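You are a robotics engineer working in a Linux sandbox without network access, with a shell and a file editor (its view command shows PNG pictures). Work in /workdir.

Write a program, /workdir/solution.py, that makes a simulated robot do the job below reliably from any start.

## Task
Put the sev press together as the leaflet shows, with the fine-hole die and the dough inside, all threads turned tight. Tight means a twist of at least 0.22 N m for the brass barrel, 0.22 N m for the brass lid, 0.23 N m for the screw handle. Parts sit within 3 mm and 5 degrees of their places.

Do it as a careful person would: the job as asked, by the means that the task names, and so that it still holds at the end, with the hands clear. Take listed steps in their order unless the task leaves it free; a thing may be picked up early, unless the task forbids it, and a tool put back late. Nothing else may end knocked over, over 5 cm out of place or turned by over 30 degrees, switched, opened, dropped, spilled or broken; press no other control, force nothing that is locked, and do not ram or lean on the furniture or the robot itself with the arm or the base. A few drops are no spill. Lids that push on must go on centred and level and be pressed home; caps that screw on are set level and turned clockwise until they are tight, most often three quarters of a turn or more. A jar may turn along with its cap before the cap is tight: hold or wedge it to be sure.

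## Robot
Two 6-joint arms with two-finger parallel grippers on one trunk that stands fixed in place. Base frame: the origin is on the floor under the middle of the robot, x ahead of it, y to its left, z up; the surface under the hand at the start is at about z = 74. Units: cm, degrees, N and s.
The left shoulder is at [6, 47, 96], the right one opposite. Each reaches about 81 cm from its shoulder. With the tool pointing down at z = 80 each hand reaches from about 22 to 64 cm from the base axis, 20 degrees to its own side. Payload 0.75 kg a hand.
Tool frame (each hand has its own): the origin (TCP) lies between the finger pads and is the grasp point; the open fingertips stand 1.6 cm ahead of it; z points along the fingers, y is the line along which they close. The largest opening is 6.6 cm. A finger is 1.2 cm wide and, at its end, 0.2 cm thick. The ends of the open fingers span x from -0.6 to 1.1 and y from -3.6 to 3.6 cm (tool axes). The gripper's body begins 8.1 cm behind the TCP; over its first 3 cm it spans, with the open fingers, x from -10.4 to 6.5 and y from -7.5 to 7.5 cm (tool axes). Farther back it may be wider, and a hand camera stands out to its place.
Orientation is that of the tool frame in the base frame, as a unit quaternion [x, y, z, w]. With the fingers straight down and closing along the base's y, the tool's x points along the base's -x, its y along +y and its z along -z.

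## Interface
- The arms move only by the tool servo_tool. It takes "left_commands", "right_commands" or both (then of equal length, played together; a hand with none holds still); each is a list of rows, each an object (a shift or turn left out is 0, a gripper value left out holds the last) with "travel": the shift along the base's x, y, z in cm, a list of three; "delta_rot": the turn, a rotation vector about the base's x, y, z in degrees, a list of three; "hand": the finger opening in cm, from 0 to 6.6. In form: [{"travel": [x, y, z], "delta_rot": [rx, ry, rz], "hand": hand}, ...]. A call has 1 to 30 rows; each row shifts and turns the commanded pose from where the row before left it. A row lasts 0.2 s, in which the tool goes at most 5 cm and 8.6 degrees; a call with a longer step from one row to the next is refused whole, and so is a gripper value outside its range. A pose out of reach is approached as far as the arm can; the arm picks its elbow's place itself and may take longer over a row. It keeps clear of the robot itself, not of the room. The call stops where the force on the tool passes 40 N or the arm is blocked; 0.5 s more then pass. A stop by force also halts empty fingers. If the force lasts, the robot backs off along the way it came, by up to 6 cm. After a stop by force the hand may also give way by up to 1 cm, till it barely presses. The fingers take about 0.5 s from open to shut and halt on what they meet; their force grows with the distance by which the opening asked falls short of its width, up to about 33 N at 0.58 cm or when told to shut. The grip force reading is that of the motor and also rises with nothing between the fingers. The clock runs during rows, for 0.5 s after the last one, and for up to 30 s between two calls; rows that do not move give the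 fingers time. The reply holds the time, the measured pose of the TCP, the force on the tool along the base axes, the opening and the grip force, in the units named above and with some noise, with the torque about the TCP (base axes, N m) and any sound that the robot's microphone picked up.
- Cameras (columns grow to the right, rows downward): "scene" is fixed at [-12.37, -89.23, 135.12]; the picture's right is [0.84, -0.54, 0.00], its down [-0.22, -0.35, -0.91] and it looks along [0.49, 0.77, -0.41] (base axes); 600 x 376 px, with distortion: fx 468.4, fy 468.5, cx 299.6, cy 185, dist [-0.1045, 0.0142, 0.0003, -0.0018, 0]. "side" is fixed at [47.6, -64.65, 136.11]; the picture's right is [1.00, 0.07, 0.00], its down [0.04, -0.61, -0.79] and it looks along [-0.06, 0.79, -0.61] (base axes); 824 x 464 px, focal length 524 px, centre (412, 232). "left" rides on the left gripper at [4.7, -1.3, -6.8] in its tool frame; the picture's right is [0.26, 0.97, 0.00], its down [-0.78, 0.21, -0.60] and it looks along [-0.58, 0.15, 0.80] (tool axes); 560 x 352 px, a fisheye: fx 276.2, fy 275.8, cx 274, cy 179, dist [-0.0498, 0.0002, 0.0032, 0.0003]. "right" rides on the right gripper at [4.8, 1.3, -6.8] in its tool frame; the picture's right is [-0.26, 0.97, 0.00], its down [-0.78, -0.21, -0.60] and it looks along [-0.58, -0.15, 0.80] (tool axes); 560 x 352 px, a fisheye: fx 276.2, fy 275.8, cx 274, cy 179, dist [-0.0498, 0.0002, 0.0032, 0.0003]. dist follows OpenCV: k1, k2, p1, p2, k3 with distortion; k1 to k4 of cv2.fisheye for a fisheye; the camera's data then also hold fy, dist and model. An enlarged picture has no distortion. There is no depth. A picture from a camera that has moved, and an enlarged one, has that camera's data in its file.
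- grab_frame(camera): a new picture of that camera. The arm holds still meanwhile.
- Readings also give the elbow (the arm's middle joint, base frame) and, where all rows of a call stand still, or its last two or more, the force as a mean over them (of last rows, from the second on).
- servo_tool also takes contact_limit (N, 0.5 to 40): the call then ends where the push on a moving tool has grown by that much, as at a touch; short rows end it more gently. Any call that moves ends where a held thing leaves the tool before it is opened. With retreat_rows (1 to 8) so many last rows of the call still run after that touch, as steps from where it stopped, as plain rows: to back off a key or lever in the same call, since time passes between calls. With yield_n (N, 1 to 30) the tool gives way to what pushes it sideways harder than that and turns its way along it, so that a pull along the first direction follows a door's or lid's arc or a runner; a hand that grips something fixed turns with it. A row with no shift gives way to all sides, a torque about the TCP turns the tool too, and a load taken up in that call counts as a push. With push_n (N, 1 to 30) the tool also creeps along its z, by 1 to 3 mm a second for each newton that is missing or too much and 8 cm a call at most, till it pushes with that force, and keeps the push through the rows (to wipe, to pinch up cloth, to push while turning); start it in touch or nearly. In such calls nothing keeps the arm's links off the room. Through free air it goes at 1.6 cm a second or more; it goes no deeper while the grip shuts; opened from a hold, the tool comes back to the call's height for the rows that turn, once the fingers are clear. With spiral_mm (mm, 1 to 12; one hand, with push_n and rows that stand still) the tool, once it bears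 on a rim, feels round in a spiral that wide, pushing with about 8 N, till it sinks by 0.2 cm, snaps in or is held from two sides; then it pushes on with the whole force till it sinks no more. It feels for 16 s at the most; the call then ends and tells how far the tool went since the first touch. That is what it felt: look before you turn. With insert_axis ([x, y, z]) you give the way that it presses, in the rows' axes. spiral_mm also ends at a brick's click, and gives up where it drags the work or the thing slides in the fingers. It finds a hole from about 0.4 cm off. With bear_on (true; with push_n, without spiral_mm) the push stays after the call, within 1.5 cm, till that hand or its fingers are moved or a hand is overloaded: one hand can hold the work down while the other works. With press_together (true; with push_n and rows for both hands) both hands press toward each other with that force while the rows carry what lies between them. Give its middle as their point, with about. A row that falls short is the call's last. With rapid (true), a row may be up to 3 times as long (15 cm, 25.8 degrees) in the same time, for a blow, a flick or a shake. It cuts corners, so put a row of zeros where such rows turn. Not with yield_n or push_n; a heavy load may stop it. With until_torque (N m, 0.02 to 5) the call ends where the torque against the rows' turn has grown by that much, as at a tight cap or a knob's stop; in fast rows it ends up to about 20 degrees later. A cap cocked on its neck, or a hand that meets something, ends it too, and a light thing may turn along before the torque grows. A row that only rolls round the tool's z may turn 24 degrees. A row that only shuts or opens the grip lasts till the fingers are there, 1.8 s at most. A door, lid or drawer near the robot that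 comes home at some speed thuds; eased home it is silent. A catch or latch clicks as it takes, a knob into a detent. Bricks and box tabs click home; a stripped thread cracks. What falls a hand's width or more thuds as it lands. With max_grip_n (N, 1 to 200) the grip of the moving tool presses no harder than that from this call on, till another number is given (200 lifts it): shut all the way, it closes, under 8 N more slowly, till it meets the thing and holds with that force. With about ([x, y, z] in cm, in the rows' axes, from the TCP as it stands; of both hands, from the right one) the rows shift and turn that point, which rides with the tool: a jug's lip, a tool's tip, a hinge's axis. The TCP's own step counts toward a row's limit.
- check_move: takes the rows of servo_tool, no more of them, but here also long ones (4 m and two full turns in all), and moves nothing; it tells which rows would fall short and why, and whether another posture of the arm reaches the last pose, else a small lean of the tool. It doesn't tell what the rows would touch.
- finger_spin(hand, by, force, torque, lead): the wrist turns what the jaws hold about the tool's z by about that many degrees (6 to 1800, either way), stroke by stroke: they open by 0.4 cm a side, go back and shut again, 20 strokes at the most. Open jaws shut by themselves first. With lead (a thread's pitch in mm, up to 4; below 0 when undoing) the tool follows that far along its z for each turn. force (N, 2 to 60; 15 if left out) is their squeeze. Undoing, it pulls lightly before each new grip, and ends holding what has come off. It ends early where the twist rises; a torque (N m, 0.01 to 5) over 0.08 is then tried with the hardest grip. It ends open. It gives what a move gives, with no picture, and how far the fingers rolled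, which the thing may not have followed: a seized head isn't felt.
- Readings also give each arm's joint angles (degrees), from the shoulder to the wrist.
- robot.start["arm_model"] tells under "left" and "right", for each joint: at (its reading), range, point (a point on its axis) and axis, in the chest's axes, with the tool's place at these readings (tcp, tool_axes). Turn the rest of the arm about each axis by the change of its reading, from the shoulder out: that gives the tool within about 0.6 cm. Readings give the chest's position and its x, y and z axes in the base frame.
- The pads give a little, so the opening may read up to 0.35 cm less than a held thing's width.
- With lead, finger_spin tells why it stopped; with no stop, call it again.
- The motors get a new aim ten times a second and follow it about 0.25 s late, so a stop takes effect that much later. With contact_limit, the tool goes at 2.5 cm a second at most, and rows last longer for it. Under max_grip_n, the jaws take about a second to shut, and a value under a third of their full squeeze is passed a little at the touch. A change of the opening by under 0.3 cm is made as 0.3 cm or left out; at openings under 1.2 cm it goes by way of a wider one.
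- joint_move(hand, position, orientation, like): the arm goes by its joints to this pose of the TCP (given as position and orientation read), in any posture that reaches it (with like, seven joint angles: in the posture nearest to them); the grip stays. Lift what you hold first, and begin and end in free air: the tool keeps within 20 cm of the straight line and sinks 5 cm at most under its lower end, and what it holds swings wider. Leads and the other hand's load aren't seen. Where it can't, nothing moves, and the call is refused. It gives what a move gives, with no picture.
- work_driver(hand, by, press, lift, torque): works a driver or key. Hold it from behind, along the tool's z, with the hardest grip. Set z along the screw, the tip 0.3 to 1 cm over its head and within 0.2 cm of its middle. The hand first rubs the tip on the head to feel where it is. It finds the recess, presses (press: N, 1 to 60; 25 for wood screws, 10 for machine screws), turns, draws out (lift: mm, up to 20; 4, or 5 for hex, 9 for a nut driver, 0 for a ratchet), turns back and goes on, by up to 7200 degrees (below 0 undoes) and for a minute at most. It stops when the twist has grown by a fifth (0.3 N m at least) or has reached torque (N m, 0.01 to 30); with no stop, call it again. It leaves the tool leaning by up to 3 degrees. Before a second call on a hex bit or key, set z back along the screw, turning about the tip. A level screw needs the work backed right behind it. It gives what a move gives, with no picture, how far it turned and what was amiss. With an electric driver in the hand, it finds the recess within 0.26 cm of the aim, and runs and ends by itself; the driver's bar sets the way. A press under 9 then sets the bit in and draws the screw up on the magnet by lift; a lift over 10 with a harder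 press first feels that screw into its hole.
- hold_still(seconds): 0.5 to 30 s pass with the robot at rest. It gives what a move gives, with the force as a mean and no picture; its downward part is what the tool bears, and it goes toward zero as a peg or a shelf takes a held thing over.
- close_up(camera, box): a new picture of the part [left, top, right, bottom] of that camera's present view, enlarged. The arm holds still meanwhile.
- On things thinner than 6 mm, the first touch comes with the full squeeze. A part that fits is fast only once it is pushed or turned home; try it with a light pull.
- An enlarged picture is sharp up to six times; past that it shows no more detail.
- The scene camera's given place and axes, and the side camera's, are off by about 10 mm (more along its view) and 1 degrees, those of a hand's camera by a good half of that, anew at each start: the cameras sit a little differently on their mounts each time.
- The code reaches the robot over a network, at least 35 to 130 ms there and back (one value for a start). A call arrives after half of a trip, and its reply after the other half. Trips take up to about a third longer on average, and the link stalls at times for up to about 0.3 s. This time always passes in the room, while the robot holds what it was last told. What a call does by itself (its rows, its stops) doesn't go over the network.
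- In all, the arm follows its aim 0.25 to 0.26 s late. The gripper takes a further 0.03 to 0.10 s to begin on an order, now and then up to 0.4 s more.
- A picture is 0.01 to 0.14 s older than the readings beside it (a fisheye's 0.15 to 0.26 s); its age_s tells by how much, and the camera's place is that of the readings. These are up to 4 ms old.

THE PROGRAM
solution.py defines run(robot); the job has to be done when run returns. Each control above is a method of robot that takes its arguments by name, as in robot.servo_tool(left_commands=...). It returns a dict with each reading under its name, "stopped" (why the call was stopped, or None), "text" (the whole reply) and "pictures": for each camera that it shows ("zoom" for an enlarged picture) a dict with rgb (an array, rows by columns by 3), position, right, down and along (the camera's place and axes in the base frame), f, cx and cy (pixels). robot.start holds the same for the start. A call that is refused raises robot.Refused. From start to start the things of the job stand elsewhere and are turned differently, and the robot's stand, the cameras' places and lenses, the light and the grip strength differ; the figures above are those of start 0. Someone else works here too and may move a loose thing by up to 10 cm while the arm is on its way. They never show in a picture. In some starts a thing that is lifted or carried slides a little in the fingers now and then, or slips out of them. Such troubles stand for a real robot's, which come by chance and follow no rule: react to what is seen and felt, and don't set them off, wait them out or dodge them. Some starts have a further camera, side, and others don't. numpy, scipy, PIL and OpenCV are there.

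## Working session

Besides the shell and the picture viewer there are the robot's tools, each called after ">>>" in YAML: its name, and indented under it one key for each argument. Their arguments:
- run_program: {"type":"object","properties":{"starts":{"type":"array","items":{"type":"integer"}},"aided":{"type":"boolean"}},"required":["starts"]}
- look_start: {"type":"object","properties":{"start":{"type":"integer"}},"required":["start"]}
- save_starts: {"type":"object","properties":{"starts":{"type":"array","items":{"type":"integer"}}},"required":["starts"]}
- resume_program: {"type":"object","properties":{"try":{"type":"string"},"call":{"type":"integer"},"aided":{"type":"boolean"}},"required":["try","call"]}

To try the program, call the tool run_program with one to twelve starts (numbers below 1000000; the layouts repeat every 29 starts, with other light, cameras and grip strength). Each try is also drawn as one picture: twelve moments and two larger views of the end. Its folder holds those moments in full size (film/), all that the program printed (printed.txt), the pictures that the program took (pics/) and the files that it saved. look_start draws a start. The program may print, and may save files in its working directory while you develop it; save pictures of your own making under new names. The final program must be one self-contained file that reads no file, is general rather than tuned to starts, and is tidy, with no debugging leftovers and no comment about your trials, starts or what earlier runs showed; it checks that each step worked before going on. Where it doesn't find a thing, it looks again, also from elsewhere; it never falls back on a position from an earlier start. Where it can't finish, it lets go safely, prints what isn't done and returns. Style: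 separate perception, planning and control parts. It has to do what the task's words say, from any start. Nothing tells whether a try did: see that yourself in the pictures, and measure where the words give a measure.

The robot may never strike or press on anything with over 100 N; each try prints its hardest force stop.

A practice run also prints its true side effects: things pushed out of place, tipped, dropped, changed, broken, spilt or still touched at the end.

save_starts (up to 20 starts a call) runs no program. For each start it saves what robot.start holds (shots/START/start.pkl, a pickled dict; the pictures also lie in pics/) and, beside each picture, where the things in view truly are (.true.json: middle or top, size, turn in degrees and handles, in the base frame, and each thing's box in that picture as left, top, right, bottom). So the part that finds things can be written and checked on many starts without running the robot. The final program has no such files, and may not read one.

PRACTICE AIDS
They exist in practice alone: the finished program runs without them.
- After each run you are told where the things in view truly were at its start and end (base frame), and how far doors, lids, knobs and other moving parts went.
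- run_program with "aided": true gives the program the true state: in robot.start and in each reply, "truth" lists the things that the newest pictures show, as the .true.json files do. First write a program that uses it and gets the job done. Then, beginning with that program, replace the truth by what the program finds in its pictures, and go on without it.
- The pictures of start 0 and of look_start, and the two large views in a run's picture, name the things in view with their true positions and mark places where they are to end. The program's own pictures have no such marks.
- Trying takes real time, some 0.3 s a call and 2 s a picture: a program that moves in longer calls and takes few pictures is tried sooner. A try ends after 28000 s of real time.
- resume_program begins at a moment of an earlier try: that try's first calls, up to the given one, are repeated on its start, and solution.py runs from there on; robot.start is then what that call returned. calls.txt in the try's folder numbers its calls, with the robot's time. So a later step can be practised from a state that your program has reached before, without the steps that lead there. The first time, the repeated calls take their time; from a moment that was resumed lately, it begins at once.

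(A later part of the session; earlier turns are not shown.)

```bash
cd /workdir && cat src/h_task.py
```

```text
from g_control import *  # DEV

# ======================================================================================
# The job: survey the table, then bring each part to the press in the leaflet's order.
# ======================================================================================

# Where each hand looks at first: the offset from the stand (ahead, to its own side), the distance,
# the lean of the view (outward, sideways) and the roll of the wrist.
SURVEY = ((0, 0, 30, 25, 0, 0), (0, 0, 28, 20, 20, 100), (-12, 12, 28, 5, 0, 140), (0, 25, 30, 0, 0, 60),
          (-8, 40, 28, 0, 0, 0), (14, 38, 30, 25, 0, -40), (12, 18, 28, 25, 0, -90), (0, 25, 28, -20, 0, -150),
          (0, 0, 28, 20, -20, -100), (0, 0, 38, 45, 0, -20))
# Offsets from the stand of the places at which a lost thing is looked for.
SWEEP = ((0, 0), (-14, -12), (-14, 12), (-10, -32), (10, -20), (10, -42), (-10, 32), (10, 20), (10, 42), (-6, -54), (-6, 54))
SOMEWHERE = Shape(Lathe([(0, 0), (13, 0), (13, 7), (0, 7)], []))
SIDES = {'left': 1, 'right': -1}
FIRST_TOUCH = 0.15   # N m at which a thread that is turned quickly begins to bind


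class GiveUp(Exception):
    """The job can't go on."""


class Mishap(Exception):
    """A step went wrong; it can be tried again after another look."""


class Grasp:
    """A part in a hand. place is its pose in the tool's frame."""

    def __init__(self, arm, name, hold):
        self.arm, self.name, self.hold, self.part = arm, name, hold, PARTS[name]
        self.place, self.width = inverse(hold.tool), arm.opening

    @property
    def pose(self):
        return self.arm.tool @ self.place

    @property
    def foot(self):
        return self.place[:3, 3]

    @property
    def holding(self):
        return self.arm.opening > self.width - min(0.5, 0.5 * self.width) and not self.arm.emptied

    def tool_for(self, place):
        return place @ inverse(self.place)

    def easiest(self, places, terrain):
        """The index of that one of the places to which the part is best brought as it is held, or None."""
        cost = strain(self.arm.chain, self.tool_for(places), self.hold, terrain, 3.0, 2.5)
        return int(cost.argmin()) if np.isfinite(cost).any() else None

    def outline(self):
        """Points on the hand and the part, and the room that each should have."""
        points, needs = hand_points(self.hold.width)
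        skin = carry(self.place, KINDS[self.name].shape.skin)
        return np.vstack([points, skin]), np.r_[needs, np.full(len(skin), 0.2)]

    def confirm(self):
        if not self.holding:
            raise Mishap(f'the {self.name} left the fingers')


class Job:
    def __init__(self, robot):
        self.arms = {side: Arm(robot, side) for side in SIDES}
        self.chains = {side: arm.chain for side, arm in self.arms.items()}
        self.scene = Scene()
        self.active = None    # the arm that is out over the table
        self.grasp = None
        self.last_seen = {}
        self.done = []
        self.note = lambda *a, **k: None  # DEV

    def terrain(self):
        """All that is known to be in the way, and the ground round where a lost part was last seen."""
        known = [*self.scene.things, *self.scene.seated, self.grasp and self.grasp.name]
        lost = [(SOMEWHERE, upright((*point[:2], TABLE))) for name, point in self.last_seen.items() if name not in known]
        return Terrain(self.scene.shapes() + lost)

    def nearest(self, point):
        return sorted(self.arms.values(), key=lambda arm: norm(arm.chain.shoulder - point))

    # ---------------------------------------------------------------------------- moving about

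    def travel(self, arm, q, terrain):
        """Take an arm to a posture, over all that is in the way. The other arm makes room first."""
        if self.active not in (None, arm):
            self.park(self.active, terrain)
        self.active = arm
        outline = self.grasp.outline() if self.grasp else hand_points(OPEN)
        path = route(arm.chain, arm.q, q, terrain, *outline) if np.isfinite(q).all() else None
        if path is None:
            raise Mishap(f'the {arm.side} arm found no way')
        if not arm.follow(path, 0.7 if self.grasp else 1.0):
            raise Mishap(f'the {arm.side} arm was stopped on its way')

    def park(self, arm, terrain):
        self.active = arm
        self.travel(arm, arm.chain.solve(pose((30, 47 * SIDES[arm.side], 104), DOWN)), terrain)
        self.active = None

    def view_of(self, arm, target, distance, terrain, lean=15, aside=0, roll=None):
        """Look at a point from about this direction; gives the view, or None if the arm can't."""
        q, eyes = viewpoints(arm.calibration, target, distance, terrain, *hand_points(OPEN))
        if not len(q):
            return None
        out = unit((target - arm.chain.shoulder) * [1, 1, 0])
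        ray = turn(lean * np.cross(out, Z) + aside * SIDES[arm.side] * out) @ -Z
        off = np.degrees(np.arccos(np.clip(unit(target - eyes[:, :3, 3]) @ ray, -1, 1)))
        cost = off / 15 + np.abs(q[:, 5] - (arm.q[5] if roll is None else roll)) / 30
        if arm.opening < OPEN - 0.3:
            arm.grip(OPEN)
        try:
            self.travel(arm, q[cost.argmin()], terrain)
        except Mishap:
            return None
        return arm.look()

    # ---------------------------------------------------------------------------- looking

    def spot_stand(self):
        """The rough place of the stand, from high over the near part of the table."""
        bare = Terrain([])
        self.park(self.arms['right'], bare)
        for side, place in (('left', (33, 12, 104)), ('left', (36, 25, 104)), ('right', (33, -12, 104)), ('right', (36, -25, 104))):
            arm = self.arms[side]
            self.travel(arm, arm.chain.solve(pose(place, DOWN)), bare)
            ground = square((47, 0), (25, 40))
            found = Evidence([arm.look()], ground, np.full(ground.shape[:2], TABLE), (0.9,)).candidates(KINDS['stand'], 1)
            if found and found[0][0] > 0.3:
                return found[0][1][:3, 3] + 1.2 * Z
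        raise GiveUp('the stand was not found')

    def survey(self):
        """Learn the arms' errors and find all things."""
        for _ in range(3):
            stand = self.spot_stand()
            terrain = Terrain([(Shape(Block((-25, -60, 0), (20, 60, 8))), upright((*stand[:2], TABLE))),
                               (Shape(Block((0, -30, 0), (3, 30, 33))), pose((stand[0] + 14, stand[1], TABLE), turn(33 * Y)))])
            views = [self.view_of(self.arms[side], stand + (ahead, out * sign, 0), distance, terrain, *how)
                     for side, sign in SIDES.items() for ahead, out, distance, *how in SURVEY]
            views = [view for view in views if view]
            self.note('survey views', views=views)  # DEV
            if self.scene.calibrate(views, stand):
                self.scene.find([*PARTS, 'star die'], views, self.scene.place('stand')[:3, 3], (26, 58))
                return
        raise GiveUp('the stand was not seen well enough')

    def look_round(self, point):
        """Views of the table round a point, from three sides."""
        terrain, target = self.terrain(), np.r_[point[:2], TABLE + 2]
        for arm in self.nearest(target):
            views = [self.view_of(arm, target, 28, terrain, *how) for how in ((5, 0), (25, 28), (25, -28))]
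            if sum(view is not None for view in views) > 1:
                return [view for view in views if view]
        return []

    def search(self, name):
        """Look for a thing round the place where it was last seen, then all over the table."""
        stand = self.scene.place('stand')[:2, 3]
        points = [self.last_seen[name][:2]] * (name in self.last_seen)
        if points and norm(points[0] - stand) < 7:
            self.scene.seated[name] = seats(PARTS[name])[0]
            if self.accept(name) or name in self.scene.things:
                return
        near = points[0] if points else stand + (0, 25 if name in ('dish', 'yoke', 'die') else -25)
        for point in points + sorted((stand + offset for offset in SWEEP), key=lambda point: norm(point - near)):
            views = self.look_round(point)
            found = views and self.scene.find([name], views, point, 20)
            self.note('search', what=name, point=point, found=found, views=views)  # DEV
            if found:
                return
        raise GiveUp(f'the {name} was not found')

    def lose(self, name, point):
        """Forget where a thing is, but for a point to begin the search at."""
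        self.scene.things.pop(name, None)
        self.scene.seated.pop(name, None)
        self.last_seen[name] = point

    def sight_grasp(self, view):
        grasp = self.grasp
        place = self.scene.sight_held(grasp.name, view, grasp.place, grasp.hold.pinch)
        if place is not None:
            grasp.place = place
        self.note('held', grasp=grasp, view=view, score=self.scene.scores['held'])  # DEV
        return place is not None

    # ---------------------------------------------------------------------------- taking and leaving

    def close_on(self, name, hold):
        arm = self.active
        arm.grip(0, PARTS[name].force)
        self.note('gripped', opening=arm.opening, width=hold.width)  # DEV
        if not max(hold.width - 0.6, 0.5 * hold.width) < arm.opening < hold.width + 0.4:
            raise Mishap(f'the {name} is not in the fingers')
        return Grasp(arm, name, hold)

    def take(self, name, move):
        """Grip a loose part and lift it."""
        arm, hold, scene = self.arms[move.side], move.hold, self.scene
        tool = inverse(scene.place(name)) @ move.tool
        try:
            self.travel(arm, arm.chain.solve(move.tool @ pose(-5 * Z)), self.terrain())
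            self.reach_for(name, hold, tool)
            self.grasp = self.close_on(name, hold)
        finally:
            self.lose(name, scene.place(name)[:3, 3])
        arm.glide(shifted(arm.tool, 3 * Z), 0.3)
        self.grasp.confirm()
        self.sight_grasp(arm.look())

    def reach_for(self, name, hold, tool):
        """Bring the open fingers round a loose part, looking at it on the way. tool is their pose in its frame."""
        arm, scene = self.active, self.scene
        arm.grip(hold.opening)
        for gap in (2.0, 0.0):
            view = arm.look()
            seen = scene.check(name, view)
            self.note('check', name=name, view=view, score=scene.scores[name])  # DEV
            if gap and not seen:
                raise Mishap(f'the {name} is not where it was')
            goal = scene.place(name) @ tool @ pose(-gap * Z)
            if not arm.glide(goal, 0.3):
                raise Mishap(f'the {name} could not be reached')
            arm.settle(goal, hold.pinch, 0.15 if gap else 0.1)
        self.note('at grip', miss=carry(inverse(goal), carry(arm.tool, hold.pinch)) - hold.pinch)  # DEV

    def release(self, opening, back=5.0):
        arm, self.grasp = self.active, None
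        arm.relax()
        arm.grip(opening)
        if not arm.glide(arm.tool @ pose(-back * Z), 0.3) and not arm.stopped:
            arm.glide(shifted(arm.tool, 0.6 * back * Z), 0.3)

    def put_down(self, spots):
        """Leave the held part on the table, at one of these spots."""
        grasp, terrain = self.grasp, self.terrain()
        arm, places = grasp.arm, (spots[:, None] @ grasp.part.spins).reshape(-1, 4, 4)
        index = grasp.easiest(places, terrain)
        if index is None:
            raise Mishap(f'the {grasp.name} can not be put down there')
        place = places[index]
        self.travel(arm, arm.chain.solve(grasp.tool_for(shifted(place, 2.5 * Z))), terrain)
        self.sight_grasp(arm.look())
        arm.glide(grasp.tool_for(shifted(place, 0.8 * Z)), 0.2)
        arm.settle(grasp.tool_for(shifted(place, 0.8 * Z)), grasp.foot, 0.3)
        grasp.confirm()
        arm.bear([grasp.tool_for(shifted(place, height * Z)) for height in (0.5, 0.2, 0, -0.2)], (-Z, grasp.foot))
        self.note('put down', grasp=grasp, height=grasp.pose[2, 3] - place[2, 3])  # DEV
        self.scene.things[grasp.name] = Estimate(shifted(place, (grasp.pose - place)[:3, 3] * [1, 1, 0]))
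        self.release(grasp.hold.opening)

    # ---------------------------------------------------------------------------- into the press

    def hover(self, seat, height):
        """Hold the part at this height over its seat, and look at both."""
        grasp, scene = self.grasp, self.scene
        goal = grasp.tool_for(shifted(scene.place('stand') @ seat, height * Z))
        if not grasp.arm.glide(goal, 0.2):
            raise Mishap(f'the {grasp.name} could not be brought over its place')
        grasp.arm.settle(goal, grasp.foot, 0.15)
        grasp.confirm()
        view = grasp.arm.look()
        self.sight_grasp(view)
        seen = scene.sight_press(view, (KINDS[grasp.name].shape, Estimate(grasp.pose)))
        self.note('press', grasp=grasp, view=view, score=scene.scores['stand'])  # DEV
        return seen

    def lower(self, seat):
        """Lower the part into its place, feeling round for the way in where it catches. Tells whether it went in."""
        grasp = self.grasp
        arm, part, place = grasp.arm, grasp.part, self.scene.place('stand') @ seat

        def height():
            return grasp.pose[2, 3] - place[2, 3]

        def over(level, offset=(0, 0, 0)):
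            return grasp.tool_for(shifted(place, offset + level * Z))

        miss = arm.settle(over(part.entry + 0.5), grasp.foot, 0.06)
        self.note('lined up', grasp=grasp, miss=miss)  # DEV
        arm.bear([over(level) for level in np.arange(height() - 0.3, part.release - 0.45, -0.25)], ((0, 0, 0), grasp.foot))
        self.note('lowered', grasp=grasp, height=height())  # DEV
        for radius in (0.25, 0.45) if part.firm else (0.12,):
            if height() < part.release + 0.15 or not grasp.holding:
                break
            level = max(height() - 0.5, part.release - 0.3)
            ring = [radius * min(1, a / 120, (720 - a) / 120) * heading(a) for a in range(40, 721, 40)]
            arm.bear([over(level, offset) for offset in ring], (-1.5 * Z * part.firm, grasp.foot))
            if height() > part.release + 0.15:
                arm.bear([over(part.release - 0.3)], (-1.0 * Z, grasp.foot))
            self.note('wiggled', grasp=grasp, height=height())  # DEV
        grasp.confirm()
        return height() < part.release + min(0.35, 0.55 * (part.entry - part.release))

    def insert(self):
        """Bring the held part to its place in the press and leave it there."""
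        grasp, scene, terrain = self.grasp, self.scene, self.terrain()
        arm, part, options = grasp.arm, grasp.part, seats(grasp.part)
        index = grasp.easiest(shifted(scene.place('stand'), (part.release + 0.15) * Z) @ options, terrain)
        if index is None:
            raise Mishap(f'the {grasp.name} can not be put in as it is held')
        seat = options[index]
        self.travel(arm, arm.chain.solve(grasp.tool_for(shifted(scene.place('stand') @ seat, (part.clear + 1.8) * Z))), terrain)
        if not any([self.hover(seat, part.clear + 1.8), self.hover(seat, part.entry + 0.9)]):
            raise Mishap('the press is not where it was')
        for _ in range(4):
            self.hover(seat, part.entry + 0.55)
            if self.lower(seat):
                scene.seated[grasp.name] = seat
                self.release(grasp.hold.opening)
                return
            arm.relax()
            self.hover(seat, part.entry + 0.9)
        raise Mishap(f'the {grasp.name} would not go in')

    def inspect(self, name):
        """Look at a part that was left in the press. Tells whether it is in its place, and where else it showed."""
        scene, seat, astray = self.scene, self.scene.seated[name], None
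        target = carry(scene.place(name), KINDS[name].shape.corners[:, 2].max() * Z)
        arm = self.active or self.nearest(target)[0]
        for lean, aside in ((0, 0), (15, 15), (15, -15)) if name == 'dough' else ((45, 0), (35, 35), (35, -35)):
            view = self.view_of(arm, target, 20, self.terrain(), lean, aside)
            if view is None:
                continue
            place = (seat if scene.dough_inside(view) else None) if name == 'dough' else scene.sight_seated(name, view)
            self.note('inspect', name=name, view=view, score=scene.scores[name], off=None if place is None else place[:3, 3] - seat[:3, 3], lean=None if place is None else angle(place[:3, 2], Z))  # DEV
            if place is None:
                continue
            off = carry(place, KINDS[name].middle) - carry(seat, KINDS[name].middle)
            if norm(off[:2]) < 0.25 and abs(off[2]) < 0.3 and angle(place[:3, 2], Z) < 4:
                scene.seated[name] = upright(seat[:3, 3], bearing(place[:3, 0])) if name == 'handle' else seat
                return True, None
            astray = place
        return False, astray

    def accept(self, name):
        """Tells whether a part that was left in the press is in its place. If not, it counts as loose again."""
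        good, astray = self.inspect(name)
        if not good:
            self.lose(name, self.scene.place(name)[:3, 3])
        if astray is not None:
            self.scene.things[name] = Estimate(self.scene.place('stand') @ astray)
        return good

    # ---------------------------------------------------------------------------- threads

    def sight_screwed(self, name):
        """Bring the press, and the way in which the handle points, up to date."""
        view = self.active.look()
        if name == 'handle':
            estimate, score = self.scene.polish(name, self.scene.place(name), [view], [0.15, 0.15, 0.2, 0.5, 0.5, 25], 12)
            if score > 0.3:
                yaw = bearing((inverse(self.scene.place('stand')) @ estimate.pose)[:3, 0])
                self.scene.seated[name] = upright(self.scene.seated[name][:3, 3], yaw)
        seen = self.scene.sight_press(view)
        self.note('screwed', name=name, view=view, score=self.scene.scores['stand'])  # DEV
        return seen

    def grip_screwed(self, name, move):
        arm, scene = self.arms[move.side], self.scene
        self.travel(arm, arm.chain.solve(move.tool @ pose(-BACK_OFF * Z)), self.terrain())
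        if abs(arm.opening - move.hold.opening) > 0.3:
            arm.grip(move.hold.opening)
        tool = inverse(scene.place(name)) @ move.tool
        if not self.sight_screwed(name):
            raise Mishap('the press is not where it was')
        goal = scene.place(name) @ tool
        if not arm.glide(goal, 0.3):
            raise Mishap(f'the {name} could not be reached')
        arm.settle(goal, move.hold.pinch, 0.15)
        return self.close_on(name, move.hold)

    def twist(self, grasp, arc, step, torque):
        """Turn a screwed part clockwise in one go, by the arc at most. Gives how far the hand went, and whether
        the torque stopped it."""
        arm, scene, pitch = grasp.arm, self.scene, grasp.part.thread.pitch
        arm.relax()
        start, axis = arm.tool, scene.place(grasp.name)[:3, 3]
        centring = (axis - carry(start, grasp.hold.pinch)) * [1, 1, 0]
        arc = min(arc, 28 * step)
        tools = [shifted(turned(shifted(start, centring * min(1, a / 45)), -a * Z, axis), -a / 360 * pitch * Z)
                 for a in np.linspace(0, arc, int(arc / step) + 2)[1:]]
        arm.bear(tools, (-2 * Z, grasp.foot), rest=0, until_torque=torque)
        went = wrap(-turn_vector(arm.tool @ inverse(start))[2] - arc / 2) + arc / 2
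        scene.seated[grasp.name] = scene.seated[grasp.name] @ upright(-went / 360 * pitch * Z, -went)
        self.note('twist', arc=arc, went=went, stop=arm.bound, M=arm.torque, F=arm.force, z=carry(arm.tool, grasp.hold.pinch)[2] - TABLE)  # DEV
        return went, arm.bound

    def screw(self, name):
        """Turn a part down its thread, stroke by stroke, till it has twice withstood the full torque."""
        part, thread = PARTS[name], PARTS[name].thread
        stops = 0
        for _ in range(60):
            planned = plan_stroke(self.chains, self.scene, name, self.active and self.active.side)
            if planned is None:
                raise Mishap(f'the {name} can not be reached for turning')
            move, arc = planned
            self.note('stroke', side=move.side, tilt=move.hold.tilt, arc=arc)  # DEV
            grasp = self.grip_screwed(name, move)
            for _ in range(12):
                if arc < 5 or stops > 2 or not grasp.holding:
                    break
                if stops:
                    went, bound = self.twist(grasp, min(arc, 45), 2.0, thread.torque)
                else:
                    went, bound = self.twist(grasp, arc, 7 / (1 - move.hold.tilt / 40), FIRST_TOUCH)
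                arc, stops = arc - went, stops + 1 if bound else stops * (went < 30)
            self.release(move.hold.opening, BACK_OFF)
            if name == 'handle':
                self.sight_screwed(name)
            turns = (part.seat - self.scene.seated[name][2, 3]) / thread.pitch
            if stops > 2 and turns > 0.6 * thread.turns:
                break
            if turns > thread.turns + 1.2:
                print(f'The {name} turns on past the end of its thread.')
                break
            stops *= stops < 3
        else:
            raise Mishap(f'the {name} did not come tight')
        self.note('tight', turns=turns)  # DEV
        yaw = bearing(self.scene.seated[name][:3, 0])
        self.scene.seated[name] = upright((part.seat - thread.turns * thread.pitch) * Z, yaw)

    # ---------------------------------------------------------------------------- the whole job

    def recover(self, name):
        """After a mishap: free the hand, and find the press again."""
        scene, grasp, arm = self.scene, self.grasp, self.active
        if grasp and grasp.holding:
            try:
                arm.relax()
                arm.glide(shifted(arm.tool, 3 * Z), 0.2)
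                self.sight_grasp(arm.look())
                self.put_down(free_spots(scene, name, self.terrain()))
            except Mishap as mishap:
                print(f'Also, {mishap}.')
        if self.grasp:
            self.lose(name, arm.tool[:3, 3])
        if arm:
            self.release(min(OPEN, arm.opening + 2.2 * (arm.opening < 1 or bool(self.grasp) or name in scene.seated)), 4.0)
        views = self.look_round(scene.place('stand')[:3, 3])
        if not (views and scene.find_press(views)):
            raise GiveUp('the press was not found again')

    def bring(self, name, shunned):
        """Bring a loose part into the press, or to a spot on its way there."""
        move = plan_move(self.chains, self.scene, name, shunned)
        if move is None:
            self.lose(name, self.scene.place(name)[:3, 3])
            raise Mishap(f'there is no way to take the {name}')
        self.note('move', side=move.side, tilt=move.hold.tilt, hop=move.spot is not None, cost=move.cost)  # DEV
        shunned.append((move.side, move.hold))
        self.take(name, move)
        if move.spot is not None:
            return self.put_down(move.spot[None])
        self.insert()
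        if not self.accept(name):
            raise Mishap(f'the {name} is not in its place')

    def tighten(self, name):
        self.screw(name)
        good, astray = self.inspect(name)
        if not good:
            if astray is not None:
                self.scene.seated[name][2, 3] = min(astray[2, 3], PARTS[name].seat)
            raise Mishap(f'the {name} is not seen to be down')

    def install(self, name):
        scene, shunned = self.scene, []
        for _ in range(14):
            try:
                if name in scene.things:
                    self.bring(name, shunned)
                elif name not in scene.seated:
                    self.search(name)
                if name in scene.seated:
                    if PARTS[name].thread:
                        self.tighten(name)
                    return self.done.append(name)
            except Mishap as mishap:
                print(f'Trying again: {mishap}.')
                self.recover(name)
        raise GiveUp(f'the {name} could not be fitted')

    def stand_clear(self):
        for arm in [self.active] * bool(self.active):
            try:
                self.park(arm, self.terrain())
            except Mishap:
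                arm.glide(arm.tool @ pose(-6 * Z), 0.3)

    def run(self):
        try:
            self.survey()
            for name in PARTS:
                if name not in self.scene.things:
                    self.search(name)
            for name in PARTS:
                self.install(name)
        except (GiveUp, Mishap) as reason:
            print(f'Giving up: {reason}.')
        self.stand_clear()
        left = [name for name in PARTS if name not in self.done]
        print('Not done: ' + ', '.join(left) + '.' if left else 'The press is put together.')


def run(robot):
    Job(robot).run()
```

```bash
cd /workdir && cat src/g_control.py src/f_plan.py
```

```text
from f_plan import *  # DEV

# ======================================================================================
# Control: one arm, moved along paths of true joint angles.
# ======================================================================================

DEAD_BAND = np.array([0.26, 0.53, 0.38, 0.1, 0.08, 0.24])   # degrees by which a moving joint trails its aim
STIFFNESS = np.array([0.7, 1.8, 2.2, 0.4, 0.7, 0.18])        # N m per degree
WEIGHTS = np.array([1.3, 1.3, 2.2])   # N at the elbow, the wrist and the hand that the motors leave to the joints


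def steps_between(poses):
    """The shifts and the rotation vectors from each pose to the next."""
    turns = poses[1:, :3, :3] @ np.swapaxes(poses[:-1, :3, :3], 1, 2)
    return np.diff(poses[:, :3, 3], axis=0), Rotation.from_matrix(turns).as_rotvec(degrees=True)


class Arm:
    def __init__(self, robot, side):
        self.robot, self.side = robot, side
        self.chain = Chain(robot.start, side)
        self.emptied = False
        self._read(robot.start)
        mount = inverse(self.chain.forward(self.reading)) @ camera_pose(robot.start['pictures'][side])
        self.calibration = Calibration(self.chain, mount)
        self.aim, self.way = self.chain.forward(self.reading), np.zeros(6)
        self._note_drift()

    def _match(self, tool, turn_noise):
        """Refine the coarse joint readings by the reading of the tool's pose."""
        have = self.chain.forward(self.reading)
        noise = np.array([0.005] * 3 + [turn_noise] * 3)
        miss = np.r_[tool[:3, 3] - have[:3, 3], turn_vector(tool @ inverse(have))] / noise
        rows = self.chain.jacobian(self.reading, have[:3, 3]) / noise[:, None]
        self.reading = self.reading + np.linalg.solve(rows.T @ rows + np.eye(6) / 0.05 ** 2, rows.T @ miss)

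    def _read(self, reply):
        side = self.side
        self.reading = np.array(reply[side + '_joint angles'], float)[JOINTS]
        self._match(pose(reply[side + '_position'], Rotation.from_quat(reply[side + '_orientation']).as_matrix()), 0.05)
        self.opening = float(reply[side + '_opening'])
        self.force, self.torque = np.array(reply[side + '_contact_force']), np.array(reply[side + '_torque'])
        self.stopped = reply.get('stopped') or ''
        self.bound, self.short = 'torque' in self.stopped, 'out of reach' in reply.get('text', '')
        self.emptied |= 'left the tool' in self.stopped

    @property
    def q(self):
        return self.reading + self.calibration.offset[:6]

    @property
    def tool(self):
        return self.chain.forward(self.q)

    def look(self):
        picture = self.robot.grab_frame(camera=self.side)['pictures'][self.side]
        self._match(camera_pose(picture) @ inverse(self.calibration.mount), 0.01)
        return View(picture, self.calibration, self.reading.copy(), self.opening)

    def send(self, aims, rest=1, hand=None, **options):
        """Take the command through these poses, one a row. Tells whether all rows ran."""
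        marks = [self.aim]
        for aim in aims:
            start = marks[-1]
            shift, spin = aim[:3, 3] - start[:3, 3], turn_vector(aim @ inverse(start))
            parts = int(max(norm(shift) / 4.8, norm(spin) / 8.4)) + 1
            marks += [pose(start[:3, 3] + s * shift, turn(s * spin) @ start[:3, :3]) for s in np.arange(1, parts + 1) / parts]
        marks += [marks[-1]] * rest
        rows = [{'travel': shift.round(5).tolist(), 'delta_rot': spin.round(5).tolist()}
                for shift, spin in zip(*steps_between(np.array(marks)))]
        if hand is not None:
            rows[0]['hand'] = float(hand)
        for first in range(0, len(rows), 30):
            self._read(self.robot.servo_tool(**{self.side + '_commands': rows[first:first + 30]}, **options))
            self.aim = marks[min(first + 30, len(rows))]
            if self.stopped or (self.short and 'until_torque' in options):
                self.goal, self.way, self.drift = self.q, np.zeros(6), (np.zeros(3), np.eye(3))
                self.aim = self.chain.forward(self.reading) if self.stopped else self._aim_for(self.q)
                return False
        return True

    def _command(self, q):
        """The command under which the joints, sagging under the arm's weight, rest at these true angles."""
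        tool, points, axes = self.chain.links(q)
        loads = np.array([points[2], points[3], (points[3] + tool[:3, 3]) / 2])
        levers = (np.cross(loads[:, None] - points, -Z) * axes).sum(-1) / 100
        return self.chain.forward(q - self.calibration.offset[:6] - WEIGHTS @ levers / STIFFNESS)

    def _aim_for(self, q):
        plain, (shift, spin) = self._command(q), self.drift
        return pose(plain[:3, 3] + shift, plain[:3, :3] @ spin)

    def _note_drift(self):
        """In free air: how far the aim is off the tool, beyond what weight and friction explain."""
        plain = self._command(self.q + DEAD_BAND * self.way)
        self.drift, self.goal = (self.aim[:3, 3] - plain[:3, 3], plain[:3, :3].T @ self.aim[:3, :3]), self.q

    def _lead(self, goals, push=None):
        """The aims that bring the joints to these true angles. In free air, it goes by how far they trail now;
        in touch, by how far they trailed before, and adds what makes the push (a force and its point in the tool)."""
        if push is None:
            self._note_drift()
        aims, turned_at = [], self.goal
        for goal in goals:
            moved = np.abs(goal - turned_at) > 0.06
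            self.way = np.where(moved, np.sign(goal - turned_at), self.way)
            turned_at = np.where(moved, goal, turned_at)
            aims.append(self._aim_for(goal + DEAD_BAND * self.way + (0 if push is None else self._bend(goal, *push))))
        self.goal = goals[-1]
        return aims

    def _bend(self, q, force, point):
        """How far the joints give under a force at a point of the tool."""
        lever = np.degrees(self.chain.jacobian(q, carry(self.chain.forward(q), point))[:3]) / 100
        return np.asarray(force) @ lever / STIFFNESS

    def follow(self, path, pace=1.0, push=None, **options):
        """Go along a path of joint angles, easing in and out. A pace of 1 is 17 cm or 35 degrees a second."""
        path = np.vstack([self.q if push is None else self.goal, path])
        shift, spin = steps_between(self.chain.forward(path))
        spans = np.maximum(np.linalg.norm(shift, axis=1) / 3.4, np.linalg.norm(spin, axis=1) / 7.0) / pace
        times = np.r_[0, np.cumsum(spans + 1e-6)]
        pieces = int(times[-1] / 23) + 1
        for piece in range(pieces):
            count = int(times[-1] / pieces) + 2
            speed = np.minimum(1, np.minimum(np.arange(count) + 1, count - np.arange(count)) / 2)
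            at = (piece + np.cumsum(speed) / speed.sum()) * times[-1] / pieces
            goals = np.stack([np.interp(at, times, joint) for joint in path.T], 1)
            if not self.send(self._lead(goals, push), **options):
                return False
        return True

    def glide(self, goal, pace=0.4, **options):
        """Go straight to a pose."""
        path = straight(self.chain, self.tool, goal)
        return path is not None and self.follow(path, pace, **options)

    def bear(self, tools, push, **options):
        """Aim at these poses, one a row, while touching something."""
        path = self.chain.solve(np.array(tools))
        return bool(np.isfinite(path).all()) and self.send(self._lead(path, push), **options)

    def relax(self):
        """Take all strain off what the hand touches."""
        self.way, self.goal = np.zeros(6), self.q
        return self.send([self._aim_for(self.q)], rest=0)

    def settle(self, goal, point=(0, 0, 0), within=0.1):
        """Work against the joints' friction till the point of the tool stands where it does at the goal pose.
        A joint that moves at all lands a little off, so only those move that are worth it."""
        target, scale = carry(goal, point), 1 / np.array([within, within, 0.2, 0.9, 0.9, 0.9])
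        for _ in range(7):
            here = carry(self.tool, point)
            miss = np.r_[target - here, turn_vector(goal @ inverse(self.tool))] * scale
            rows = self.chain.jacobian(self.q, here) * scale[:, None]
            best, least = None, min(0.8 * miss @ miss, miss @ miss - 0.5)
            for moved in itertools.product((0, 1), repeat=6):
                change = np.linalg.solve((rows * moved).T @ (rows * moved) + 0.1 * np.eye(6), (rows * moved).T @ miss)
                scatter = DEAD_BAND * np.where(change * self.way > 0, 0.25, 0.4) * moved
                left = np.sum((miss - rows @ change) ** 2) + np.sum((rows * scatter) ** 2)
                if left < least:
                    best, least = change, left
            if best is None or not self.send(self._lead([self.q + best]), rest=0):
                break
        self._note_drift()
        return norm((target - carry(self.tool, point))[:2])

    def grip(self, opening, force=200):
        self.emptied = False
        return self.send([self.aim], rest=0, hand=opening, max_grip_n=force)
from e_scene import *  # DEV

# ======================================================================================
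# Planning: room for the hand, routes, places to look from and ways to hold a part.
# ======================================================================================

OPEN = 6.6
DOWN = np.diag([-1.0, 1.0, -1.0])
FREE_SIGHT = unit([0.0, -0.25, 1.0])   # a ray of the hand camera that passes clear of the fingers


def _skin(low, high, step):
    """Points on the faces of a box."""
    axes = [np.linspace(a, b, int(abs(b - a) / step) + 2) for a, b in zip(low, high)]
    points = np.stack(np.meshgrid(*axes), -1).reshape(-1, 3)
    return points[((points == low) | (points == high)).any(1)]


HAND_BODY = np.vstack([_skin((-3.5, -7.5, -12), (3.2, 7.5, -8.1), 1.8), _skin((3.2, -2.8, -9), (6.5, 2.8, -6), 1.8),
                       _skin((-11.5, -2.8, -16), (-3.5, 2.8, -8.6), 2.2), _skin((-3, -3, -23), (3, 3, -12), 3.0)])


def hand_points(opening, shut_to=None):
    """Points on the hand, and the room that each should have. With shut_to, the fingers' whole sweep."""
    fingers = []
    for z in (1.6, 1.1, 0.5, -0.2, -1.0, -2.0, -3.5, -5.0, -6.5):
        left, right, thick = finger_section(z)
        inner = (opening if shut_to is None else shut_to) / 2
        for y in np.linspace(inner, opening / 2 + thick, 2 if shut_to is None else 3):
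            fingers += [(x, side * y, z) for x in np.linspace(left, right, 3 if z > 0 else 5) for side in (-1, 1)]
    points = np.vstack([fingers, HAND_BODY])
    return points, np.interp(points[:, 2], (-8, -2, 1.6), (1.0, 0.45, 0.2))


class Terrain:
    """The height of what stands on the table, and how much room points have over and beside it."""

    CELL, CORNER, CELLS = 0.25, np.array([0.0, -85.0]), (400, 680)
    ROOMS = (0.0, 0.25, 0.5, 1.0, 2.0, 3.0)

    def __init__(self, things):
        self.height = np.full(self.CELLS, TABLE, np.float32)
        for shape, place in [(PLATFORM, STANDING), *things]:
            corners = carry(place, shape.corners)
            low, high = self._cells(corners.min(0) - 0.3), self._cells(corners.max(0) + 0.3)
            span = np.s_[low[0]:high[0] + 1, low[1]:high[1] + 1]
            ground = np.mgrid[span].transpose(1, 2, 0) * self.CELL + self.CORNER
            self.height[span] = np.fmax(self.height[span], np.fmax.reduce(shape.heights(place, ground)))
        discs = [cv2.getStructuringElement(cv2.MORPH_ELLIPSE, (2 * round(room / self.CELL) + 1,) * 2) for room in self.ROOMS]
        self.grown = np.stack([cv2.dilate(self.height, disc) for disc in discs], -1)

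    def _cells(self, points):
        return np.clip(np.round((points[..., :2] - self.CORNER) / self.CELL), 0, np.array(self.CELLS) - 1).astype(int)

    def under(self, points):
        cells = self._cells(np.asarray(points))
        return self.height[cells[..., 0], cells[..., 1]]

    def room(self, points):
        cells = self._cells(points)
        return np.minimum(points[..., 2:].astype(np.float32) - self.grown[cells[..., 0], cells[..., 1]], self.ROOMS).max(-1)

    def spare(self, chain, q, points, needs):
        """The least room, beyond what it needs, of any point of the hand or the forearm in each posture."""
        tool, joints, _ = chain.links(q)
        world = points @ np.swapaxes(tool[..., :3, :3], -1, -2) + tool[..., None, :3, 3]
        forearm = joints[..., 2:3, :] + np.linspace(0, 1, 8)[:, None] * (joints[..., 3:4, :] - joints[..., 2:3, :])
        return np.minimum((self.room(world) - needs).min(-1), self.room(forearm - 3 * Z).min(-1) - 1)


def straight(chain, start, goal):
    """The joint angles along a straight move between two poses, or None if it leaves the arm's range."""
    shift, spin = goal[:3, 3] - start[:3, 3], turn_vector(goal @ inverse(start))
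    shares = np.linspace(0, 1, int(max(norm(shift) / 0.7, norm(spin) / 3)) + 2)[1:]
    path = chain.solve(np.array([pose(start[:3, 3] + s * shift, turn(s * spin) @ start[:3, :3]) for s in shares]))
    sound = chain.margin(path).min() > -6 and (len(path) < 2 or np.abs(np.diff(path, axis=0)).max() < 60)
    return path if sound else None


def route(chain, start, goal, terrain, points, needs):
    """A path of joint angles that keeps clear of the terrain, as low as it can; None if there is none."""
    def raised(q, by):
        tool = chain.forward(q)
        wrist = chain.links(q - by * np.eye(6)[1])[1][3]
        lifted = chain.solve(pose(wrist + chain.hand * tool[:3, 2], tool[:3, :3]))
        return lifted if chain.margin(lifted) > -4 and np.abs(lifted - q).max() < 70 else q - by * np.eye(6)[1]

    ends = terrain.spare(chain, np.array([start, goal]), points, needs)
    lifts = sorted(((a, b) for a in (0, 4, 8, 14, 22, 32) for b in (0, 4, 8, 14, 22, 32)), key=sum)
    for first, last in lifts:
        marks = [start, raised(start, first), raised(goal, last), goal]
        path = np.vstack([np.linspace(a, b, int(np.abs(b - a).max() / 1.5) + 2)[1:] for a, b in zip(marks, marks[1:])])
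        away = [np.abs(path - end).max(1) * 0.12 + spare - 0.3 for end, spare in zip((start, goal), ends)]
        if (terrain.spare(chain, path, points, needs) >= np.minimum(np.minimum(*away), 1.2)).all():
            return path
    return None


def viewpoints(calibration, target, distance, terrain, points, needs):
    """Postures in which the hand camera sees the target from above, with the camera's poses."""
    chain = calibration.chain
    back = inverse(calibration.mount)
    tools = []
    for lean, around in [(0, 0)] + [(lean, a) for lean in (15, 30, 45, 58) for a in range(0, 360, 30)]:
        ray = turn(lean * heading(around)) @ -Z
        axes = turn(swing(FREE_SIGHT, ray))
        tools += [pose(target - distance * ray, turn(roll * ray) @ axes) @ back for roll in range(0, 360, 30)]
    q = chain.solve(np.array(tools))
    q = q[chain.margin(q) > 8]
    q = q[terrain.spare(chain, q, points, needs) > 1.5]
    return q, chain.forward(q) @ calibration.mount


class Hold:
    """A way to hold a part: the tool's pose in the part's frame. The pads meet at `point`, `bite` behind their
    tips and `aside` off their middle; they close along the y of `axes`, and the tool leans by `tilt` about that
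    line, camera up."""

    def __init__(self, point, width, tilt, bite, axes=np.eye(3), aside=0.0, dislike=0.0):
        self.pinch = np.array([0.25 + aside, 0, 1.6 - bite])
        self.tool = pose(point, axes @ turn(tilt * Y) @ DOWN) @ pose(-self.pinch)
        self.width, self.tilt, self.opening = width, tilt, min(OPEN, width + 2.2)
        self.dislike = dislike + (abs(tilt) / 45) ** 1.5 * (1 if tilt > 0 else 2.5)


def _shallow(floor, width, tilt, yaw=0):
    """A hold on a low rim, near the fingers' lowest corner, which comes down to the height `floor`."""
    aside = -0.3 * float(np.clip(tilt / 24, -1, 1))
    height = floor + 0.35 * math.cos(math.radians(tilt)) + (0.65 - abs(aside)) * abs(math.sin(math.radians(tilt)))
    return Hold(height * Z, width, tilt, 0.35, turn(yaw * Z), aside)


def _spins(step, flip_at=None):
    spins = [upright((0, 0, 0), spin) for spin in range(0, 360, step)]
    return np.array(spins + [pose(2 * flip_at * Z, turn(180 * X)) @ spin for spin in spins if flip_at])


class Thread:
    """A part's thread: its turns and pitch, the torque to tighten it with, and the holds by which it is turned."""

    def __init__(self, turns, pitch, torque, height, width, bite):
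        self.turns, self.pitch, self.torque = turns, pitch, torque
        self.holds = [Hold(height * Z, width, tilt, bite) for tilt in range(0, -80, -12)]


class Part:
    """How a part is handled. seat: the height over the stand's foot at which it comes to rest. Over that: release,
    where the fingers may leave it; entry, where it meets the press; clear, where it may move sideways.
    spins: turns that leave it the same. firm: whether it can be rubbed along a rim without swinging in the grip."""

    def __init__(self, seat, release, entry, clear, holds, spins=_spins(15), force=200, thread=None, firm=True):
        self.seat, self.release, self.entry, self.clear = seat, release, entry, clear
        self.holds, self.spins, self.force, self.thread, self.firm = holds, spins, force, thread, firm


LEANS = (-30, -15, 0, 12, 24, 36, 48)
STEEP = (-90, -75, -60, -45, 60, 75, 90, 105)
PARTS = {
    'dish': Part(1.2, 0.0, 0.4, 5.4, [Hold((0, 5.62, 2.0), 0.2, tilt, 0.55, turn(-14 * X) @ turn(flip * Z))
                                      for tilt in (-24, -12, 0, 12, 24) for flip in (0, 180)]),
    'yoke': Part(4.42, 0.0, 1.95, 1.95, [_shallow(1.35, 5.44, tilt, yaw) for tilt in LEANS for yaw in range(0, 180, 15)],
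                 _spins(180)),
    'die': Part(6.3, 0.2, 0.55, 0.55, [_shallow(0.5, 4.96, tilt) for tilt in LEANS]),
    'barrel': Part(6.1, 0.0, 0.75, 1.6, [Hold(5.4 * Z, 5.48, tilt, 0.9) for tilt in LEANS + STEEP],
                   thread=Thread(3, 0.15, 0.32, 7.0, 5.48, 0.9)),
    'dough': Part(6.5, 5.2, 7.75, 7.75, [Hold(height * Z, 4.2, tilt, 0.7, dislike=dislike) for tilt in LEANS + STEEP
                                         for height, dislike in ((4.3, 0), (3.5, 0.6))], _spins(15, 2.8), force=4),
    'piston': Part(12.1, 0.9, 2.15, 2.15, [Hold(2.6 * Z, 1.38, tilt, 0.6) for tilt in (*LEANS, 60)]),
    'lid': Part(13.68, 0.0, 0.6, 1.8, [Hold(3.0 * Z, 2.94, tilt, 0.8) for tilt in (*LEANS, 60)],
                thread=Thread(3, 0.15, 0.25, 2.9, 2.94, 0.8)),
    'handle': Part(16.45, 0.0, 0.75, 0.75, [Hold(3.7 * Z, 0.9, tilt, 0.5, turn(yaw * Z)) for yaw in (70, 90, 110)
                                            for tilt in (54, 66, 78, 90, 102, -66, -78, -90)], _spins(180),
                   thread=Thread(4, 0.2, 0.35, BAR_Z, 2.4, 0.7), firm=False),
}


def strain(chain, tools, hold, terrain, back=5.0, lift=4.0):
    """How awkward each of these tool poses is to come to, to work at and to leave; inf where it can't be done."""
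    shape, tools = tools.shape[:-2], tools.reshape(-1, 4, 4)
    result = np.full(len(tools), np.inf)
    poses = np.stack([tools, tools, tools])
    poses[1, :, :3, 3] -= back * tools[:, :3, 2]
    poses[2, :, 2, 3] += lift
    q = chain.solve(poses)
    margin = chain.margin(q).min(0)
    able = np.flatnonzero((margin > 0) & (tools[:, 2, 2] < 0.1) & (np.abs(q - q[0]).max((0, 2)) < 45))
    points, needs = hand_points(hold.opening, hold.width)
    for batch in np.array_split(able, len(able) // 400 + 1):
        spare = terrain.spare(chain, q[:2, batch], points, needs).min(0)
        cost = np.exp(-margin[batch] / 8) * 2 + np.exp(-np.maximum(spare, 0) / 0.25) + np.abs(q[0, batch, 3]) / 120
        result[batch] = np.where(spare >= 0, cost, np.inf)
    return result.reshape(shape)


def best_holds(chain, part, places, terrain):
    """Each row of places holds poses of a part that are as good as each other. For each row and each hold:
    the least strain, and the tool's pose for it."""
    tools = places[:, :, None] @ np.array([hold.tool for hold in part.holds])
    cost = strain(chain, tools, part.holds[0], terrain)
    best = cost.argmin(1)[:, None]
    return np.take_along_axis(cost, best, 1)[:, 0], np.take_along_axis(tools, best[..., None, None], 1)[:, 0]


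def seats(part):
    """The poses, in the stand's frame, in which a part may come to rest in the press."""
    return pose(part.seat * Z) @ (_spins(15) if part.thread else part.spins)


def free_spots(scene, name, terrain):
    """Poses in which the part can be left on level ground among the boards."""
    kind, centre = KINDS[name], scene.place('stand')[:3, 3]
    spots = []
    for rest, period in kind.rests:
        for yaw in range(0, max(period, 1), 45):
            place = upright((0, 0, 0), yaw) @ rest
            outline = carry(place, kind.shape.skin)[:, :2]
            outline = np.vstack([outline / 2, outline + 1.5 * unit(outline)])
            for offset in itertools.product(np.arange(-14, 11, 3), np.arange(-45, 46, 3)):
                point = centre[:2] + offset
                ground = terrain.under(outline + point)
                apart = all(norm(point - other) > 5 for _, other in spots[-12:])
                if np.ptp(ground) < 0.3 and ground.max() < TABLE + 1.3 and apart and scene.on_table(outline + point):
                    spots.append((shifted(place, (*point, np.median(ground))), point))
    return np.array([place for place, _ in spots]).reshape(-1, 4, 4)


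class Move:
    """One trip of a part in one hand: to the press, or to a spot from which it can be taken in a better way."""

    def __init__(self, side, hold, tool, spot=None):
        self.side, self.hold, self.tool, self.spot = side, hold, tool, spot


HOP = 3.0   # the strain that putting a part down and taking it again is worth


def plan_move(chains, scene, name, shunned=()):
    """The next move on a part's easiest way to the press, or None. Holds that are shunned cost more."""
    part, sides, stand = PARTS[name], list(chains), scene.place('stand')
    terrain = Terrain(scene.shapes([name]))

    def reach(places):
        return zip(*(best_holds(chains[side], part, places, terrain) for side in sides))

    picks, tools = reach((scene.place(name) @ part.spins)[None])
    picks = np.array(picks)[:, 0] + [[1.5 * shunned.count((side, hold)) for hold in part.holds] for side in sides]
    finals = np.array(next(reach((shifted(stand, (part.release + 0.15) * Z) @ seats(part))[None])))[:, 0]
    finals += [hold.dislike for hold in part.holds]
    total, spots = (picks + finals)[:, None], []
    if total.min() > finals.min() + HOP + 2:
        spots = free_spots(scene, name, terrain)
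    if len(spots):
        via = np.array(next(reach(spots[:, None] @ part.spins)))
        onward = (via + finals[:, None]).min((0, 2))
        onward = np.minimum(onward, (via + (via + onward[:, None]).min(1, keepdims=True)).min((0, 2)) + HOP)
        way = sum(np.linalg.norm((spots - end)[:, :2, 3], axis=1) for end in (scene.place(name), stand))
        total = np.concatenate([total, picks[:, None] + via + (onward + way / 60)[:, None] + HOP], 1)
    if np.isinf(total.min()):
        return None
    side, spot, hold = np.unravel_index(total.argmin(), total.shape)
    move = Move(sides[side], part.holds[hold], tools[side][0, hold], spots[spot - 1] if spot else None)
    move.cost = total.min()  # DEV
    return move


ARC_STEP = 10
BACK_OFF = 3.5   # how far the hand draws back between two strokes


def plan_stroke(chains, scene, name, last_side):
    """The move that grips a screwed part so that it can be turned farthest clockwise, and that arc; or None."""
    holds, terrain = PARTS[name].thread.holds, Terrain(scene.shapes([name]))
    tools = (scene.place(name) @ _spins(ARC_STEP))[:, None] @ np.array([hold.tool for hold in holds])
    off_bar = np.abs(wrap(np.arange(0, 360, ARC_STEP), 180))[:, None] * (name == 'handle')
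    tilts = np.abs([hold.tilt for hold in holds])
    allowed = off_bar <= np.interp(tilts, (24, 72), (20, 0))
    best, top = None, -np.inf
    for side, chain in chains.items():
        cost, q = strain(chain, tools, holds[0], terrain, BACK_OFF, 0.5), chain.solve(tools)
        passable = np.isfinite(cost + np.roll(cost, 1, 0)) & (np.abs(q - np.roll(q, 1, 0)).max(-1) < 3 * ARC_STEP)
        going = np.cumprod([np.roll(passable, step, 0) for step in range(30)], axis=0)
        gains = going * [np.roll(1 - 0.3 * np.minimum(cost, 3), step, 0) for step in range(30)]
        worth = gains.sum(0) / 4 - tilts / 50 - off_bar / 40 - 1.5 * (side != last_side)
        worth[~allowed | (going.sum(0) < 2)] = -np.inf
        yaw, hold = np.unravel_index(worth.argmax(), worth.shape)
        if worth[yaw, hold] > top:
            top, best = worth[yaw, hold], (Move(side, holds[hold], tools[yaw, hold]), ARC_STEP * going[:, yaw, hold].sum())
    return best
```

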